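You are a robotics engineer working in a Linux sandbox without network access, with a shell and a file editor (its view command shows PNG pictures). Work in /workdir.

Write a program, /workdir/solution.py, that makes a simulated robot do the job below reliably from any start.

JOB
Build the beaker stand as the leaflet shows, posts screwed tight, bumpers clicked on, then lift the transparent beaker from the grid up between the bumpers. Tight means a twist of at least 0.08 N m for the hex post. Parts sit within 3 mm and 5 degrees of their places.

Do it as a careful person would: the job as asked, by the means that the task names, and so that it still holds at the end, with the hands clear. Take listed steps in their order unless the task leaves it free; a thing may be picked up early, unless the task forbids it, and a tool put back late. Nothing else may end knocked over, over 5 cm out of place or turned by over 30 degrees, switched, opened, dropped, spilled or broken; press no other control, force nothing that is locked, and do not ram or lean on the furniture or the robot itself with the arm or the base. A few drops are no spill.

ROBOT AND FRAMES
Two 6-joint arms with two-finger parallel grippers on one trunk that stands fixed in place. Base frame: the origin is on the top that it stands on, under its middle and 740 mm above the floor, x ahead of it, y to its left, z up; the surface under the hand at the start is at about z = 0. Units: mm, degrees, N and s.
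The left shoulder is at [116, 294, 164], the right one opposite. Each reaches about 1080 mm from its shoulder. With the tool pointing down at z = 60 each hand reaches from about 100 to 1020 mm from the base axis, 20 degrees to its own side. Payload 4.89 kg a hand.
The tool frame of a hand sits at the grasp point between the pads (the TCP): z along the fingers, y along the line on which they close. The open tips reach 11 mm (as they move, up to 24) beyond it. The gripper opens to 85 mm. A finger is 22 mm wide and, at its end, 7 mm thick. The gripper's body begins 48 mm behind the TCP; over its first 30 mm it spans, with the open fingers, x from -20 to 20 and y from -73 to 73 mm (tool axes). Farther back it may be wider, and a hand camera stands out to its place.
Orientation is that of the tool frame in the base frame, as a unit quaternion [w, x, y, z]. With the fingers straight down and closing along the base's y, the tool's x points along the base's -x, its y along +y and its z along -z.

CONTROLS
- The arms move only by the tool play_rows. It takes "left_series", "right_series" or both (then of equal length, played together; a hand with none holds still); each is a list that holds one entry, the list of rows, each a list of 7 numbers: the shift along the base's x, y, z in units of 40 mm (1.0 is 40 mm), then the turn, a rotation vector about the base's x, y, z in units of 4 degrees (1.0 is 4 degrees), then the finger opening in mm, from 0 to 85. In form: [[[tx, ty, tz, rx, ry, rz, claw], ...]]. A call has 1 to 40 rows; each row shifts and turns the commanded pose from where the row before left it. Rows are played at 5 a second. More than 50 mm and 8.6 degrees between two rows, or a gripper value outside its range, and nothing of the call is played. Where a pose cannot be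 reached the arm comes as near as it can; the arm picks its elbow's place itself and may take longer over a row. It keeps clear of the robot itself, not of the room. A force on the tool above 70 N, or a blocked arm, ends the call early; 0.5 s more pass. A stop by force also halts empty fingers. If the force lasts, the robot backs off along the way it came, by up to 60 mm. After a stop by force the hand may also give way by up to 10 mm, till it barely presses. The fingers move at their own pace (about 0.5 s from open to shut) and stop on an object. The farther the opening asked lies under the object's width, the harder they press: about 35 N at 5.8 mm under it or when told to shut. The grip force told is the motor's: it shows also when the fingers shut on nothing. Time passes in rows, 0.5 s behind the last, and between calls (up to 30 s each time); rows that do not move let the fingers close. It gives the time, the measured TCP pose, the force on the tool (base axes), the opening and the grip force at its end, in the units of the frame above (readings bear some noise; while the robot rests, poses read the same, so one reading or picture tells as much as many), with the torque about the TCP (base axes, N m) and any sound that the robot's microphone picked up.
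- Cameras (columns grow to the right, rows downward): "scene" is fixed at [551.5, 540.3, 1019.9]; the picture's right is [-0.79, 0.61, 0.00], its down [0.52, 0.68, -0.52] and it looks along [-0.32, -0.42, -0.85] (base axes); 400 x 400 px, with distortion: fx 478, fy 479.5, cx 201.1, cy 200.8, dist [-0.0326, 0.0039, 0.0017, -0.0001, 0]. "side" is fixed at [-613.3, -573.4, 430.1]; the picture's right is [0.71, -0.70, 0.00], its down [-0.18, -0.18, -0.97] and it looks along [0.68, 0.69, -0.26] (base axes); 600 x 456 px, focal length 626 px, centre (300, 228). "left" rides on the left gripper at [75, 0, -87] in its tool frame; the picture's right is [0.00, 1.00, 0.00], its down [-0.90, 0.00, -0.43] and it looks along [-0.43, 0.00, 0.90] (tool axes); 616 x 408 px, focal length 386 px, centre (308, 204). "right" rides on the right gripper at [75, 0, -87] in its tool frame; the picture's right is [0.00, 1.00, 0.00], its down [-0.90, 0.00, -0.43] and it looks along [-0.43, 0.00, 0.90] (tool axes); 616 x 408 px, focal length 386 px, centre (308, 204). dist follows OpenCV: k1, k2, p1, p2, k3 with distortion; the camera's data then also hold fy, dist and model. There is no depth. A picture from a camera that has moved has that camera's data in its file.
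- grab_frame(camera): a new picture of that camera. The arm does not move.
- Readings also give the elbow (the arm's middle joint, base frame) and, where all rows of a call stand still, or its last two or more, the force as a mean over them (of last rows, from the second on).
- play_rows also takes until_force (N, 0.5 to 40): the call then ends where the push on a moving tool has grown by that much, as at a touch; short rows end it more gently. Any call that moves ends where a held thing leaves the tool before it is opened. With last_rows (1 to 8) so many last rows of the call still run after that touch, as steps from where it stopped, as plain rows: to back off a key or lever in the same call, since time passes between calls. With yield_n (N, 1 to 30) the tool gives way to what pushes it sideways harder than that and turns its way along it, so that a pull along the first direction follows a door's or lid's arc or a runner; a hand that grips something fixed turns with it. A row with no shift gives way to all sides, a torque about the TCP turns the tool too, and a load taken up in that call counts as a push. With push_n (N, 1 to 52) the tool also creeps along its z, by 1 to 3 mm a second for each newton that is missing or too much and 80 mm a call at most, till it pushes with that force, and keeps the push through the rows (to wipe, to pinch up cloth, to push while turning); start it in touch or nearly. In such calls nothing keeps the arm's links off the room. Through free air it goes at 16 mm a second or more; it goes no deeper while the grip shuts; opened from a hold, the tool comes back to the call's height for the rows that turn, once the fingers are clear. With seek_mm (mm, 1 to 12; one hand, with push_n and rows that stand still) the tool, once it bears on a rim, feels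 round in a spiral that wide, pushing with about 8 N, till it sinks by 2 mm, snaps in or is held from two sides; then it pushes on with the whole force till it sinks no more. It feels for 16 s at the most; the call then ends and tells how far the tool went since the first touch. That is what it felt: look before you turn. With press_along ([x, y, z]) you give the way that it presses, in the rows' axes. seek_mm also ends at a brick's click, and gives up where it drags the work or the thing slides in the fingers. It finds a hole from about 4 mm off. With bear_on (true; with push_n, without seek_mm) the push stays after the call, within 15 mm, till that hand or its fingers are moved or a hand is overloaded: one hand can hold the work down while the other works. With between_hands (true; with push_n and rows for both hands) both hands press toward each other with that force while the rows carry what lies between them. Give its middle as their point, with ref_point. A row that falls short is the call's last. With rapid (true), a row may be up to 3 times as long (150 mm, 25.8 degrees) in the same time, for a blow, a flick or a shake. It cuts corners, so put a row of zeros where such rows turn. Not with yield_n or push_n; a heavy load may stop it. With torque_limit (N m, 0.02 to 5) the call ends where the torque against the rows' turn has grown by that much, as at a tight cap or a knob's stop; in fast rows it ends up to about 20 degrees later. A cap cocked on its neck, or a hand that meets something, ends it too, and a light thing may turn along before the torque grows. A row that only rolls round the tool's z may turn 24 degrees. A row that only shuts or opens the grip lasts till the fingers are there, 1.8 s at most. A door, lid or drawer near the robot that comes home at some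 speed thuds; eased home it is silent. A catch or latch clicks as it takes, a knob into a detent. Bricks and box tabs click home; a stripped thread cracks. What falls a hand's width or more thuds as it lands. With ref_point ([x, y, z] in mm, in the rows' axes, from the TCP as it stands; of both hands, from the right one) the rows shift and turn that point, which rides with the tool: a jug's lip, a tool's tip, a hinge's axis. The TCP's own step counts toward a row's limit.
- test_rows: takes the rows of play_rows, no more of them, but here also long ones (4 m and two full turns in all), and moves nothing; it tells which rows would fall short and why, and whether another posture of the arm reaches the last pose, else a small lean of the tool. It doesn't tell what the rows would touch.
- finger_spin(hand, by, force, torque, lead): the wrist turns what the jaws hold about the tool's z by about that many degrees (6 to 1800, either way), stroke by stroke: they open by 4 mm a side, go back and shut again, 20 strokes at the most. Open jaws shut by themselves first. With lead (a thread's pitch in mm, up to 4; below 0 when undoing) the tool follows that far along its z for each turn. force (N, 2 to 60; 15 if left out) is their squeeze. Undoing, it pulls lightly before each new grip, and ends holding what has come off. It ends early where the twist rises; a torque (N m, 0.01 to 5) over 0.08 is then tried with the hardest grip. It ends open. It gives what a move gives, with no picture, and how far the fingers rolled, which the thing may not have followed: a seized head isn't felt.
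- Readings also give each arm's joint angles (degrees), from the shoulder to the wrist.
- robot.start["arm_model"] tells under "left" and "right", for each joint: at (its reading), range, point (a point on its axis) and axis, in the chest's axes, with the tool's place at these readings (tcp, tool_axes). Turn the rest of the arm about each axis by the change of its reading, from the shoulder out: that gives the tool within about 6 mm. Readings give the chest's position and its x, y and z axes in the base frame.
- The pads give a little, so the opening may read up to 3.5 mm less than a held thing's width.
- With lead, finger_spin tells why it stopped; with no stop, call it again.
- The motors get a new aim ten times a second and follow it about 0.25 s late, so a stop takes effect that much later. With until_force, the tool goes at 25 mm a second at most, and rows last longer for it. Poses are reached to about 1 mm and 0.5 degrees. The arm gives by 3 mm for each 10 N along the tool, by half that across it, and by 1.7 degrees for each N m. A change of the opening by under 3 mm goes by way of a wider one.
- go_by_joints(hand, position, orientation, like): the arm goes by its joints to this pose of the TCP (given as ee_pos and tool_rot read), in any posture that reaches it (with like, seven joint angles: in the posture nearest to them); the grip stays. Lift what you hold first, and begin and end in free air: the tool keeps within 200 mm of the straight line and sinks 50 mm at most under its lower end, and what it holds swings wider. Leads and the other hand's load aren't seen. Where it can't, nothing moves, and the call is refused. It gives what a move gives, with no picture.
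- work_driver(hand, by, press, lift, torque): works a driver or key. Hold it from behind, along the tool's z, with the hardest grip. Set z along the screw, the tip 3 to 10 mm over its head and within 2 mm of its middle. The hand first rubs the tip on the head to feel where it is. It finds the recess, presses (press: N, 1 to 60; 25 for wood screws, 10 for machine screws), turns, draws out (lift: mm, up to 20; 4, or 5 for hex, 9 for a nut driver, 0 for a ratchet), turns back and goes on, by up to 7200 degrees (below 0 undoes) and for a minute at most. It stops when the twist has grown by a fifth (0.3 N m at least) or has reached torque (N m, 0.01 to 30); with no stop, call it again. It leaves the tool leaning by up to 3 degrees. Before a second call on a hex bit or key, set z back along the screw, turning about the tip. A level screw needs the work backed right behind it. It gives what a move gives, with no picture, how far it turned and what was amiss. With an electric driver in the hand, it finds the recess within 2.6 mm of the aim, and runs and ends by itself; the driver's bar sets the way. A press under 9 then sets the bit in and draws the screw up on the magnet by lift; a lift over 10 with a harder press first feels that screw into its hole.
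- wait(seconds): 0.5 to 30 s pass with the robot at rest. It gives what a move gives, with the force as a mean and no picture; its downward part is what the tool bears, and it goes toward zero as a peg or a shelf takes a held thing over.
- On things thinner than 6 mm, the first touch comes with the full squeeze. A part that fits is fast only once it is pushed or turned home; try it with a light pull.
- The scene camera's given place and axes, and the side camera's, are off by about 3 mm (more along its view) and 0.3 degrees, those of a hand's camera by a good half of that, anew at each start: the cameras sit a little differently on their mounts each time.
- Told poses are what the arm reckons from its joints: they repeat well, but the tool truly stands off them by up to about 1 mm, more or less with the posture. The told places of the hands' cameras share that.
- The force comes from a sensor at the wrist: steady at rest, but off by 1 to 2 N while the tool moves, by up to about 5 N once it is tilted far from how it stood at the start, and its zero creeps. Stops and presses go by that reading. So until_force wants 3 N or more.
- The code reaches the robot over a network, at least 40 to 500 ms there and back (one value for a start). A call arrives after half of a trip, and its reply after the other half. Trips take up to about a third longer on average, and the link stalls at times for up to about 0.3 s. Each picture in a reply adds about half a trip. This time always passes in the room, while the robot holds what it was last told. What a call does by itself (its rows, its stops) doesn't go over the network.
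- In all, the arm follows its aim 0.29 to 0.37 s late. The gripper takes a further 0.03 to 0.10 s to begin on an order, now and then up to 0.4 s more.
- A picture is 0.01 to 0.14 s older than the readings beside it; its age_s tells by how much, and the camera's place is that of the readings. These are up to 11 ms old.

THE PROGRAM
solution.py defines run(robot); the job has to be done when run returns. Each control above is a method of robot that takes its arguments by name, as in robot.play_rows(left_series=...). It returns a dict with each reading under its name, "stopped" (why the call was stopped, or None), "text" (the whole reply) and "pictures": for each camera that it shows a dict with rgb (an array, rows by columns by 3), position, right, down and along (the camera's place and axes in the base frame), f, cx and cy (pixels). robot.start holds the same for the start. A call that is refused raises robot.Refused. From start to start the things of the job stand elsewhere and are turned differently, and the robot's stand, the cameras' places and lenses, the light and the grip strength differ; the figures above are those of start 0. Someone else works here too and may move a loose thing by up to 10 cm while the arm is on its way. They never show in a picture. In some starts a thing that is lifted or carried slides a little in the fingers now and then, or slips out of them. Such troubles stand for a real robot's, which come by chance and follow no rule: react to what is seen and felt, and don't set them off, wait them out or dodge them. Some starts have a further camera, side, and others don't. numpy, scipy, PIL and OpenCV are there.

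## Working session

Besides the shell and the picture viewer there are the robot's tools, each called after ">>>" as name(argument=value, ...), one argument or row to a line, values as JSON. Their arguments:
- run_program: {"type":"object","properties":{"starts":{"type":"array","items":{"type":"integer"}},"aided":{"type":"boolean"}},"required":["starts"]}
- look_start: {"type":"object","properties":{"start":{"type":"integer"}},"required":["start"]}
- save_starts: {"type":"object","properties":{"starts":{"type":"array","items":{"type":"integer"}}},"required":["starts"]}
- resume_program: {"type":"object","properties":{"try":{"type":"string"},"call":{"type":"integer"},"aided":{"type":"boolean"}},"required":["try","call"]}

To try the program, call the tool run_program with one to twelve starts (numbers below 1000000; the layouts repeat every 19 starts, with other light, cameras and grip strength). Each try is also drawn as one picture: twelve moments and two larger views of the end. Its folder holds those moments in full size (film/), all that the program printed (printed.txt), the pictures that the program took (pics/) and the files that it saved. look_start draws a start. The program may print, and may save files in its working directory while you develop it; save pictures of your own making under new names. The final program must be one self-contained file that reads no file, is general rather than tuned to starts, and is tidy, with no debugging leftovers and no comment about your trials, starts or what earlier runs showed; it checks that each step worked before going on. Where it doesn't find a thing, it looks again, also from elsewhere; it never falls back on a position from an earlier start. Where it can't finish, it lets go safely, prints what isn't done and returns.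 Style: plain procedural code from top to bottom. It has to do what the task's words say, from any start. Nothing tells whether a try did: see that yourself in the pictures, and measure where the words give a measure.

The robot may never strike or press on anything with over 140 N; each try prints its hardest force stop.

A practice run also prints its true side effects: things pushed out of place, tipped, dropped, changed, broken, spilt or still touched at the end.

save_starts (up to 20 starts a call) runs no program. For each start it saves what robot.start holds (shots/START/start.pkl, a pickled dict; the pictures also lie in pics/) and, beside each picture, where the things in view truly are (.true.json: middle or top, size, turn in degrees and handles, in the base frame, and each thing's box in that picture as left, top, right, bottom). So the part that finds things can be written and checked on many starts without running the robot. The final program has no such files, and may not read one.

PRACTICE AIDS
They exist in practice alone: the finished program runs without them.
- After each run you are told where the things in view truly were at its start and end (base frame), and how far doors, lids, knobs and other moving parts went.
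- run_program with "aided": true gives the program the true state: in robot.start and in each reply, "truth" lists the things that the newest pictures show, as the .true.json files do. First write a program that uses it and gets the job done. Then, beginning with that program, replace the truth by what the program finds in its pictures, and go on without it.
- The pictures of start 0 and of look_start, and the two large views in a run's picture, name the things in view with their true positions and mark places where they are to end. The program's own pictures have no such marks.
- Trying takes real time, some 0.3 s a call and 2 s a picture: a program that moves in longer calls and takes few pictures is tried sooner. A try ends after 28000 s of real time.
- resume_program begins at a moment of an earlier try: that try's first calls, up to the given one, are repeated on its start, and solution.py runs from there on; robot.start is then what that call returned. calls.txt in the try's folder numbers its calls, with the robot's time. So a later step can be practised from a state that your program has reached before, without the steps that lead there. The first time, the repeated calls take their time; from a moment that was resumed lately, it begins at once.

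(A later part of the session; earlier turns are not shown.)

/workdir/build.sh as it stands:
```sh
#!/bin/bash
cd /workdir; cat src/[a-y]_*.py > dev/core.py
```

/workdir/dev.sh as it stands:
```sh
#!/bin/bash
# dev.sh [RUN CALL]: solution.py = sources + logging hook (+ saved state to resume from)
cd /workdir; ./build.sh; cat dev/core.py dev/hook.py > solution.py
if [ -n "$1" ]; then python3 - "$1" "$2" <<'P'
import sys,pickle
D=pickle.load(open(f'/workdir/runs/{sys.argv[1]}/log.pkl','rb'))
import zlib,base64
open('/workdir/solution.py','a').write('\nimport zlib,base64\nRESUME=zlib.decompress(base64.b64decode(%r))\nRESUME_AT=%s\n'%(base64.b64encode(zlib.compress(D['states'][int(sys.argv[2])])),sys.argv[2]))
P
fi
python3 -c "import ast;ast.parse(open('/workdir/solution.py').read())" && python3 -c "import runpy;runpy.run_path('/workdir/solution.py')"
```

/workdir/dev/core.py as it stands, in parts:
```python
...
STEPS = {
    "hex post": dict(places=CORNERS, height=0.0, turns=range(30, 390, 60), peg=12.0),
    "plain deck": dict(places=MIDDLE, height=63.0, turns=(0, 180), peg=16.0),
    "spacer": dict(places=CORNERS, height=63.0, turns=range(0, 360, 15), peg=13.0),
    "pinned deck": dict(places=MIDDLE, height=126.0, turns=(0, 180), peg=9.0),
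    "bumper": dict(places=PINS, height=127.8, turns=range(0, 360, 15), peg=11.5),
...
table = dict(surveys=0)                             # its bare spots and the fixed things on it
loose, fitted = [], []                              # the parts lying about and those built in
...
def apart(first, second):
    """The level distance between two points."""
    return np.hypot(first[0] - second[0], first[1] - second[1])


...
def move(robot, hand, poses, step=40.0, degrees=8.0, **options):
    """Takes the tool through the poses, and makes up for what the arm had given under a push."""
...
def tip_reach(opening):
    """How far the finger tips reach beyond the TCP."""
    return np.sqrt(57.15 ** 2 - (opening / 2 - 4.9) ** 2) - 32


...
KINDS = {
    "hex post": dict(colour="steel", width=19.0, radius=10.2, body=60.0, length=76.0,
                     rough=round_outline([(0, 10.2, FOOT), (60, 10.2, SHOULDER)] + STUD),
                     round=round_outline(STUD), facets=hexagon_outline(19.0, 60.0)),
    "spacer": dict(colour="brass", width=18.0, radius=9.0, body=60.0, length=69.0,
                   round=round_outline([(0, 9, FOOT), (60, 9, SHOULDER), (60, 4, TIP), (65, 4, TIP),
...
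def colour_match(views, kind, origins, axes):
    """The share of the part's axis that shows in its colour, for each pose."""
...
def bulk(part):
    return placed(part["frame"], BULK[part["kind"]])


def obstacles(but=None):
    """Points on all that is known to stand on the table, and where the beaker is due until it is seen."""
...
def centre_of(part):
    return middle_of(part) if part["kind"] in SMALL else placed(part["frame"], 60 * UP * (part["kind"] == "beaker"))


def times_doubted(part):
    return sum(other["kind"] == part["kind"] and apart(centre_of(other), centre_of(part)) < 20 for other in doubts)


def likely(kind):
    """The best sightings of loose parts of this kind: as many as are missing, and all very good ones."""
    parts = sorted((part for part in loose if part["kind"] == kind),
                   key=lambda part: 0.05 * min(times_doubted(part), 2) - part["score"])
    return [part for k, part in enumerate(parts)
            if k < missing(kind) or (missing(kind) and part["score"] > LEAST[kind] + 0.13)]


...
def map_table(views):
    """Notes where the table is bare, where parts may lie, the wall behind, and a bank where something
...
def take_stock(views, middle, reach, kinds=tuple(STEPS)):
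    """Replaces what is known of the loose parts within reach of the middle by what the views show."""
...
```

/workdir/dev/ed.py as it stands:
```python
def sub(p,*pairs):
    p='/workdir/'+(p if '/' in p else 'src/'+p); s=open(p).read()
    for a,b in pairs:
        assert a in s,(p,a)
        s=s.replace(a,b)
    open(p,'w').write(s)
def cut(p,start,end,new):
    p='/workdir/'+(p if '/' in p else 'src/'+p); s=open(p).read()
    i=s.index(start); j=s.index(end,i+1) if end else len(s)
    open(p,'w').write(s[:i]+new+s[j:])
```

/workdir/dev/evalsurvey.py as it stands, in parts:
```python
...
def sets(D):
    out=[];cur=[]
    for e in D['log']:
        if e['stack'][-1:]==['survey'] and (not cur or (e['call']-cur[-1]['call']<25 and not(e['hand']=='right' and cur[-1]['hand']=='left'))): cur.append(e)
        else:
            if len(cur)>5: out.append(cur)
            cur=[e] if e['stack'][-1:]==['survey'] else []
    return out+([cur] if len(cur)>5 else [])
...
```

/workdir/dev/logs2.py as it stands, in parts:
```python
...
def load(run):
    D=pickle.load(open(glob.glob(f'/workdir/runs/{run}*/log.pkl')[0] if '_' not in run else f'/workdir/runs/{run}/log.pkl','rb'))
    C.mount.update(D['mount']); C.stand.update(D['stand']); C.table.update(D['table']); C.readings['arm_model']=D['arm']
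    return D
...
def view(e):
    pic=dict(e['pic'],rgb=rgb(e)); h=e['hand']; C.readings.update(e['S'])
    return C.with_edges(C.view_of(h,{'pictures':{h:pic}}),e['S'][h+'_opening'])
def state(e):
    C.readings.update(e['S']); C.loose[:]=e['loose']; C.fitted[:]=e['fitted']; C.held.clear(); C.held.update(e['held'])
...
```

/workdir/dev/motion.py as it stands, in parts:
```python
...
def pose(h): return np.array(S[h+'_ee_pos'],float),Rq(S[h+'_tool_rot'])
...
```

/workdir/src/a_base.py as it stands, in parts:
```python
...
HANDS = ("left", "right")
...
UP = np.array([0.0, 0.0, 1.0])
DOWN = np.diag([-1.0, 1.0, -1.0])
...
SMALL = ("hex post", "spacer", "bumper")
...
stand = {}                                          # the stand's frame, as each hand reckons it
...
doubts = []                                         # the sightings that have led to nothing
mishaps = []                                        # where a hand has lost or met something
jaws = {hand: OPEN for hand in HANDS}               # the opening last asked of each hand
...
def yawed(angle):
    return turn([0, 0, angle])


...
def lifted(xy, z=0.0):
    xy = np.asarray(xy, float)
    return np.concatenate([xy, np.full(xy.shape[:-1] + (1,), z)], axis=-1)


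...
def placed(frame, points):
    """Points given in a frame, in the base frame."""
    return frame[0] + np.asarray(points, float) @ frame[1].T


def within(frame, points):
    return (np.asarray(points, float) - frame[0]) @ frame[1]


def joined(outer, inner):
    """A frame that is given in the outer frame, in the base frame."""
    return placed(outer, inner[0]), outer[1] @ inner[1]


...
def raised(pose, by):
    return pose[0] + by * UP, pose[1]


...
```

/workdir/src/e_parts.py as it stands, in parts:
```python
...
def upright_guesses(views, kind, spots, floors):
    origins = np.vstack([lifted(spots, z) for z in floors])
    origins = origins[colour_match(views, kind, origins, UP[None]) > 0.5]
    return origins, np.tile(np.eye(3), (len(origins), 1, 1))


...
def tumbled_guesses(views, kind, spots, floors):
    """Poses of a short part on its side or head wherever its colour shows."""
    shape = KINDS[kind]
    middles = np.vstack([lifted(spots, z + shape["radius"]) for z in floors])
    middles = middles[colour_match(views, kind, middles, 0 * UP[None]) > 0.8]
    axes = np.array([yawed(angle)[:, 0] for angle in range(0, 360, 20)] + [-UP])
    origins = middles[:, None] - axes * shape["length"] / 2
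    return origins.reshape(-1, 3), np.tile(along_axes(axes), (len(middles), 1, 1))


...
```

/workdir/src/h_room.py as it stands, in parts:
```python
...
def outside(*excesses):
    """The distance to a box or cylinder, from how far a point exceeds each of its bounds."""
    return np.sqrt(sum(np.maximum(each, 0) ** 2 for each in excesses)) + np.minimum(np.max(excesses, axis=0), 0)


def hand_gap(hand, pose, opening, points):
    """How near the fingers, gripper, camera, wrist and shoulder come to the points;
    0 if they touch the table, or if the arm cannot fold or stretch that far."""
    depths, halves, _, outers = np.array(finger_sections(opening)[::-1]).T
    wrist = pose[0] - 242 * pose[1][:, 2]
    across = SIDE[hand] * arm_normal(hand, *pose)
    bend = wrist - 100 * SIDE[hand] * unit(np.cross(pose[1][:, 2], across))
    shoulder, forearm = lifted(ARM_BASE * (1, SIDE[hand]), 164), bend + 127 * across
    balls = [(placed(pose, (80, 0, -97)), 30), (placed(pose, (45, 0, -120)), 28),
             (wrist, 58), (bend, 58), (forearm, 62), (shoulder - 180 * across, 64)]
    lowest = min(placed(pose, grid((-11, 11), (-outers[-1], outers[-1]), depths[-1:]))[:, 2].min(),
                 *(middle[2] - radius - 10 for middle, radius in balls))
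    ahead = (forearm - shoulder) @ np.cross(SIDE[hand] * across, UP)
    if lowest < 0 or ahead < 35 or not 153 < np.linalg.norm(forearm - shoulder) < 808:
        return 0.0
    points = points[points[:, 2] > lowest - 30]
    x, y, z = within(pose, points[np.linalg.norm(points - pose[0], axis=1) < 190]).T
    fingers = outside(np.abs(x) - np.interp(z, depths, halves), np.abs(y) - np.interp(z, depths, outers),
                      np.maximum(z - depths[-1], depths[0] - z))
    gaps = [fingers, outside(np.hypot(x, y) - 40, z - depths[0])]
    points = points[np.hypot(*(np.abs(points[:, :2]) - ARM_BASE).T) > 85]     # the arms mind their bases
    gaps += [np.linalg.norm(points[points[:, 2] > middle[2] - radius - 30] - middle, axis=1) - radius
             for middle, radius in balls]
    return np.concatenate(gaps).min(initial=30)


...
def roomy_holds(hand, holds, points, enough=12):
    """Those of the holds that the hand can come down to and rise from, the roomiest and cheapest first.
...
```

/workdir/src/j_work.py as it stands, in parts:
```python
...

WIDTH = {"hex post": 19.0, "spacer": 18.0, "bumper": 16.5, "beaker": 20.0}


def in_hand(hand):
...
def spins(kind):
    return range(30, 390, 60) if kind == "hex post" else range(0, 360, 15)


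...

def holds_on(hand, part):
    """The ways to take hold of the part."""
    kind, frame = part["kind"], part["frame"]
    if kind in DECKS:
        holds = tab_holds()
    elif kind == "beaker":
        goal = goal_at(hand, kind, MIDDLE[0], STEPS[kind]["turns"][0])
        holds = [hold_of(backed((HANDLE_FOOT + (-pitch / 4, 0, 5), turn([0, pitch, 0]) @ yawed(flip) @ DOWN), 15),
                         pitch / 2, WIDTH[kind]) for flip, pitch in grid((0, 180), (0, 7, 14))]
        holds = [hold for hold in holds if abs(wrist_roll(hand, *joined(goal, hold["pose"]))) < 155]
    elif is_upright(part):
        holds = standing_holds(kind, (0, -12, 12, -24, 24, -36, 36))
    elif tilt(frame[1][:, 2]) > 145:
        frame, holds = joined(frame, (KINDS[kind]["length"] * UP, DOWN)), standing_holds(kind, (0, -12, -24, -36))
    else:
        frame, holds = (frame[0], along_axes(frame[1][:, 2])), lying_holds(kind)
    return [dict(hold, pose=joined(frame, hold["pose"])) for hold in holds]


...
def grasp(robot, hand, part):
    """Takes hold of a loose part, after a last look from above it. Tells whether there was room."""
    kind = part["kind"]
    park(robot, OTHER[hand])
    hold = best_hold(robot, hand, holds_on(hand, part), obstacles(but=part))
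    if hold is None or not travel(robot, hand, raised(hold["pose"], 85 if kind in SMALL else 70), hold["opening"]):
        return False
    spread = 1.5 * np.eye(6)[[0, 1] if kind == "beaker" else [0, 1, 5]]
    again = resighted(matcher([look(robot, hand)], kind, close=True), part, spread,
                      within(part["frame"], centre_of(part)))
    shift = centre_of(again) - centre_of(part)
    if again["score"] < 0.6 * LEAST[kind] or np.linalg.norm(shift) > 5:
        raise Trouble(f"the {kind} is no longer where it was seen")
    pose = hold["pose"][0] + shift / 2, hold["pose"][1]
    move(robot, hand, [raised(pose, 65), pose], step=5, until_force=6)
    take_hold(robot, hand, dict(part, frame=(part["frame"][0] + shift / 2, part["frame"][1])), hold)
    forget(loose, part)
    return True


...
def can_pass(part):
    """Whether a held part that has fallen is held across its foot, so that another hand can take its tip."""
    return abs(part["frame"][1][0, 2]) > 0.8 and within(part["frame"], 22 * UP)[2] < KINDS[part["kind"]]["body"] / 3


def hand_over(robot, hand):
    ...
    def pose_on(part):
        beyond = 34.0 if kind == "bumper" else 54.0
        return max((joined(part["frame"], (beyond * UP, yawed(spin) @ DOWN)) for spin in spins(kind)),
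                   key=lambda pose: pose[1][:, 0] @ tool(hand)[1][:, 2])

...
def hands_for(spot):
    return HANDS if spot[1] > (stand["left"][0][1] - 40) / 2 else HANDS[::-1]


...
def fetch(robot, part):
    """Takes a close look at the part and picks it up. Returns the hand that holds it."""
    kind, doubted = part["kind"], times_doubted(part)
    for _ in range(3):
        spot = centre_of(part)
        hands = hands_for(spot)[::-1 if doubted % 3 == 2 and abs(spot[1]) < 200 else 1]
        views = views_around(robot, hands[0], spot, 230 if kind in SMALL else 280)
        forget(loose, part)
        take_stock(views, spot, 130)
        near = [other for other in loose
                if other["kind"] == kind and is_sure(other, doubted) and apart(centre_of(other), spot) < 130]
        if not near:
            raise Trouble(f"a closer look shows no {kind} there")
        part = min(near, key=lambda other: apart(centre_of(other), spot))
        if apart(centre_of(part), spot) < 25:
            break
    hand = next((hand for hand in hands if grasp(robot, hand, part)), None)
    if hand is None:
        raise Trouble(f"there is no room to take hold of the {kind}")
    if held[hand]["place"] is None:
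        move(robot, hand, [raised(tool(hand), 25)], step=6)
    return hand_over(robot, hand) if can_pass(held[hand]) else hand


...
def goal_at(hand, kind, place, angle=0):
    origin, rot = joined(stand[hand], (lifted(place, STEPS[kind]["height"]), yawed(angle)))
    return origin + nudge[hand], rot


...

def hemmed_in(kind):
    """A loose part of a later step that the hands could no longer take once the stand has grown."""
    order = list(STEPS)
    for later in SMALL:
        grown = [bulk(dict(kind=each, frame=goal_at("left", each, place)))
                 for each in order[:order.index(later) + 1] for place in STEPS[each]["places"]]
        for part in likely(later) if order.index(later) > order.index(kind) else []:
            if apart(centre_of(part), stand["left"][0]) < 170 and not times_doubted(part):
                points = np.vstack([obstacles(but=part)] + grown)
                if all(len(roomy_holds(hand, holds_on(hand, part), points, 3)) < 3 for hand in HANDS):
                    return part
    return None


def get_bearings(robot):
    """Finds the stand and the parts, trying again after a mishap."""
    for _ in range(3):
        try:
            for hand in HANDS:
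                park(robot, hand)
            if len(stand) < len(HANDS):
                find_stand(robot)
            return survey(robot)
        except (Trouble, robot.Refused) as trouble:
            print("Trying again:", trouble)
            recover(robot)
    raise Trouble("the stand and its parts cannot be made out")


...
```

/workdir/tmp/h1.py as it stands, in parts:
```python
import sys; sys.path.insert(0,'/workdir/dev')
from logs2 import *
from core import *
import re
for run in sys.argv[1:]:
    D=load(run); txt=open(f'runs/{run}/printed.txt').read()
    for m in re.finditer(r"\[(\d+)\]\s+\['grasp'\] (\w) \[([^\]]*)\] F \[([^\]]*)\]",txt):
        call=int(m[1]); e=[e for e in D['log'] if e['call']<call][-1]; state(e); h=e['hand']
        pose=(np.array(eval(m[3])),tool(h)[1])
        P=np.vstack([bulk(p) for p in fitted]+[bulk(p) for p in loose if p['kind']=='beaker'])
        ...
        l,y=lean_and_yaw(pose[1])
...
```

```bash
cd /workdir && python3 - <<'E'
import sys; sys.path.insert(0,'dev')
from ed import *
sub('h_room.py',
('''    balls = [(placed(pose, (80, 0, -97)), 30), (placed(pose, (45, 0, -120)), 28),
''','''    balls = [(placed(pose, (84, 0, -97)), 26), (placed(pose, (52, 0, -114)), 20),
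'''),
('''    gaps = [fingers, outside(np.hypot(x, y) - 40, z - depths[0])]
''','''    palm = outside(np.abs(x) - 20, np.abs(y) - 44, np.abs(z + 90) - 12)
    housing = outside(np.abs(x + 41) - 14, np.abs(y) - 19, np.abs(z + 100) - 19)
    gaps = [fingers, palm, housing, outside(np.hypot(x, y) - 41, z + 99)]
'''),
('''    """How near the fingers, gripper, camera, wrist and shoulder come to the points;
    0 if they touch the table, or if the arm cannot fold or stretch that far."""''',
'''    """How near the fingers, the gripper with its housing and camera, the wrist and the shoulder come
    to the points; 0 if they touch the table, or if the arm cannot fold or stretch that far."""'''))
sub('a_base.py',
('''mishaps = []  ''','''tried = []                                          # the tool's poses at the holds tried so far
mishaps = []  '''))
sub('j_work.py',
('''    return [dict(hold, pose=joined(frame, hold["pose"])) for hold in holds]
''','''    holds = [dict(hold, pose=joined(frame, hold["pose"])) for hold in holds]
    return [dict(hold, cost=hold["cost"] + 8 * times_tried(hold["pose"])) for hold in holds]
'''),
('''def holds_on(hand, part):
    """The ways to take hold of the part."""''','''def times_tried(pose):
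    return sum(np.linalg.norm(pose[0] - position) < 20 and np.trace(pose[1] @ rot.T) > 2.9 for position, rot in tried)


def holds_on(hand, part):
    """The ways to take hold of the part; those like one that has been tried cost more."""'''),
('''    move(robot, hand, [raised(pose, 65), pose], step=5, until_force=6)
''','''    tried.append(pose)
    move(robot, hand, [raised(pose, 65), pose], step=5, until_force=6)
'''),
('''    return abs(part["frame"][1][0, 2]) > 0.8 and within(part["frame"], 22 * UP)[2] < KINDS[part["kind"]]["body"] / 3
''','''    if part["kind"] not in SMALL:
        return False
    axis = part["frame"][1][:, 2]
    tips = placed(part["frame"], (TIP_HOLD[part["kind"]] - tip_reach(part["width"])) * UP)
    return abs(axis[0]) > 0.8 and tips[0] * np.sign(axis[0]) + 11 * min(axis[2], 0) > 12
'''),
('''"bumper": 16.5, "beaker": 20.0}
''','''"bumper": 16.5, "beaker": 20.0}
TIP_HOLD = {"hex post": 55.0, "spacer": 55.0, "bumper": 35.0}   # from the foot to the TCP of a hand that takes over
'''),
('''        beyond = 34.0 if kind == "bumper" else 54.0
        return max((joined(part["frame"], (beyond * UP, yawed(spin) @ DOWN)) for spin in spins(kind)),
''','''        return max((joined(part["frame"], (TIP_HOLD[kind] * UP, yawed(spin) @ DOWN)) for spin in spins(kind)),
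'''),
('''    return HANDS if spot[1] > (stand["left"][0][1] - 40) / 2 else HANDS[::-1]
''','''    """The hands, the one on the spot's side of the table first."""
    return HANDS if spot[1] > (stand["left"][0][1] - 40) * spot[0] / 600 else HANDS[::-1]
'''),
("abs(spot[1]) < 200 else 1","abs(spot[1]) < 130 else 1"),
("if all(len(roomy_holds(hand, holds_on(hand, part), points, 3)) < 3 for hand in HANDS):","if all(len(roomy_holds(hand, holds_on(hand, part), points, 6)) < 6 for hand in HANDS):"))
sub('e_parts.py',
('''    origins = np.vstack([lifted(spots, z) for z in floors])
    origins = origins[colour_match(views, kind, origins, UP[None]) > 0.5]
''','''    origins = np.vstack([lifted(spots, z)[colour_match(views, kind, lifted(spots, z), UP[None]) > 0.5] for z in floors])
'''),
('''    middles = np.vstack([lifted(spots, z + shape["radius"]) for z in floors])
    middles = middles[colour_match(views, kind, middles, 0 * UP[None]) > 0.8]
''','''    layers = (lifted(spots, z + shape["radius"]) for z in floors)
    middles = np.vstack([layer[colour_match(views, kind, layer, 0 * UP[None]) > 0.8] for layer in layers])
'''))
E
./build.sh; cat dev/evalsurvey.py; (python3 dev/evallayouts.py 0 1 2 3 4 5 6 7 8 9 > tmp/o1.txt &  python3 dev/evallayouts.py 10 11 12 13 14 15 16 17 18 > tmp/o2.txt; wait); cat tmp/o1.txt tmp/o2.txt; python3 tmp/h1.py 023_start9 023_start4 | cut -c1-100 | sed -n '2,4p;12,14p;21p'
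```

```text
import sys; sys.path.insert(0,'/workdir/dev')
from logs2 import *
import time
NAMES={'hex post':'hex post','brass spacer':'spacer','guide bumper':'bumper','small transparent beaker':'beaker','plain deck':'plain deck','pinned deck':'pinned deck'}
def sets(D):
    out=[];cur=[]
    for e in D['log']:
        if e['stack'][-1:]==['survey'] and (not cur or (e['call']-cur[-1]['call']<25 and not(e['hand']=='right' and cur[-1]['hand']=='left'))): cur.append(e)
        else:
            if len(cur)>5: out.append(cur)
            cur=[e] if e['stack'][-1:]==['survey'] else []
    return out+([cur] if len(cur)>5 else [])
if __name__=='__main__':
  for arg in sys.argv[1:]:
    run,_,n=arg.partition(':'); D=load(run); C.table.clear()
    for E in sets(D)[:int(n or 1)]:
        V=[view(e) for e in E]; state(E[0]); C.loose.clear(); m=C.stand['left'][0]; t0=time.time()
        C.take_stock(V,m,620,C.DECKS)
        if 'fixed' not in C.table: C.map_table(V)
        C.take_stock(V,m,620,C.SMALL+('beaker',))
        T={}
        for e in E:
            for t in e['truth'] or []:
                if t['name'] in NAMES: T[tuple(t['centre'])]=t
        s='%s %d %.0fs:'%(run,E[0]['call'],time.time()-t0)
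        for k in C.STEPS:
            P=[p for p in C.loose if p['kind']==k]; used=[]; s+='\n    %s:'%k
            for t in T.values():
                if NAMES[t['name']]!=k or any(C.apart(C.centre_of(f),t['centre'])<15 and f['kind']==k for f in C.fitted): continue
                near=[p for p in P if np.linalg.norm(C.centre_of(p)-t['centre'])<25]; used+=near
                s+=' '+('%.2f'%near[0]['score'] if near else 'MISS%s'%t['centre'])+('L' if t['tilt']>30 else '')
            s+=' | '+' '.join('%.2f%s'%(p['score'],C.centre_of(p).round()) for p in P if not any(p is u for u in used))
        print(s.replace('\n   ',';'),flush=True)
0 [268.  50.] bumper [161. 104.] 30/6
1 [ 368. -100.] spacer [468. -22.] 182/4; bumper [261. -19.] 89/6; bumper [ 257. -193.] 97/6
2 [318.   0.] bumper [296.  93.] 10/12
3 [318. -50.] spacer [423. -37.] 124/9; bumper [226.  21.] 2/12
4 [368. 100.] bumper [275.  50.] 6/12
5 [368.  50.] 
6 [368. -50.] spacer [461.  32.] 212/7
7 [368.   0.] 
8 [368.   0.] bumper [276. -41.] 4/12; bumper [266.  87.] 93/6
9 [ 268. -100.] bumper [160. -43.] 20/6
10 [368.   0.] bumper [259.  43.] 73/6
11 [368.   0.] spacer [479.  50.] 135/4
12 [368.   0.] bumper [276.   2.] 4/12
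13 [368.   0.] 
14 [368.   0.] bumper [262.  16.] 87/9
15 [368. -50.] bumper [266. -83.] 49/9
16 [ 368. -100.] bumper [269. -61.] 24/6
17 [368.   0.] 
18 [368. -50.] bumper [273.   2.] 18/12; bumper [ 257. -122.] 106/6
023_start9 547 left [155.3 -43.   55.2] lean [ 0. -0.] yaw -0 gap -0.0 nearest [[-42.6   1.6 -81. ]]
023_start9 607 right [ 148.7 -188.5   55. ] lean [-0.3  0.1] yaw 30 gap -0.4 nearest [[-51.7  -9.  -
023_start9 720 right [ 148.9 -187.7   55.1] lean [ 0.1 -0.2] yaw 30 gap 0.1 nearest [[-51.8  -8.9 -8
023_start4 551 left [266.3  49.4  62.2] lean [  0.2 -11.8] yaw -0 gap -1.4 nearest [[-45.7  -1.3 -65
023_start4 665 left [266.6  49.1  61. ] lean [  0.3 -12.3] yaw -0 gap -2.2 nearest [[-46.2  -0.8 -66
023_start4 697 right [265.1  50.2  60.1] lean [  0.2 -11.9] yaw -0 gap -2.3 nearest [[-47.5  -2.1 -6
023_start4 917 left [265.5  48.6  47.3] lean [  0.2 -11.9] yaw -0 gap -2.1 nearest [[-49.7  -0.3 -80
```

```bash
cd /workdir && python3 - <<'E'
import sys; sys.path.insert(0,'dev')
from ed import *
cut('j_work.py','def hemmed_in(','def get_bearings','''def hemmed_in(kind):
    """A loose part of a later step that the hands could hardly take once the stand has grown."""
    order = list(STEPS)
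    for later in SMALL:
        grown = [bulk(dict(kind=each, frame=goal_at("left", each, place)))
                 for each in order[:order.index(later) + 1] for place in STEPS[each]["places"]]
        for part in likely(later) if order.index(later) > order.index(kind) else []:
            if apart(centre_of(part), stand["left"][0]) < 170 and not times_doubted(part):
                points = np.vstack([obstacles(but=part)] + grown)
                easy = [hold for hold in holds_on("left", part) if hold["cost"] < 10]
                if all(len(roomy_holds(hand, easy, points, 6)) < 6 for hand in HANDS):
                    return part
    return None


''')
E
./build.sh; cat > tmp/m1.py <<'E'
import sys,resource; sys.path.insert(0,'/workdir/dev')
from evalsurvey import *
def rss(): return resource.getrusage(0).ru_maxrss//1024
D=load('023_start1'); E=sets(D)[0]; print(rss()); V=[view(e) for e in E]; print(len(V),rss()); state(E[0]); C.loose.clear(); C.table.clear(); m=C.stand['left'][0]
for n in ('find_decks','map_table','upright_guesses','lying_guesses','tumbled_guesses','best_of','find_beaker'):
    def w(f,n):
        def g(*a):
            t=time.process_time(); r=f(*a); print(n,rss(),'%.1f'%(time.process_time()-t)); return r
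        return g
    setattr(C,n,w(getattr(C,n),n))
C.take_stock(V,m,620,C.DECKS); C.map_table(V); C.take_stock(V,m,620,C.SMALL+('beaker',))
E
python3 tmp/m1.py
```

```text
152
15 453
find_decks 590 11.6
map_table 590 0.0
upright_guesses 590 3.5
best_of 590 5.0
best_of 590 0.0
lying_guesses 590 2.0
best_of 590 12.1
upright_guesses 590 2.7
best_of 590 0.8
best_of 590 0.0
lying_guesses 590 1.1
best_of 590 1.1
upright_guesses 590 2.8
best_of 590 0.8
best_of 590 0.0
tumbled_guesses 590 2.7
best_of 590 2.1
upright_guesses 590 3.5
best_of 590 0.6
find_beaker 590 6.7
```

```bash
cd /workdir && ./dev.sh
rm -rf runs/016* runs/017_start6/pics; df -h /workdir | tail -1
```

```text
/dev/vda        252G  3.5G   78G   5% /
```

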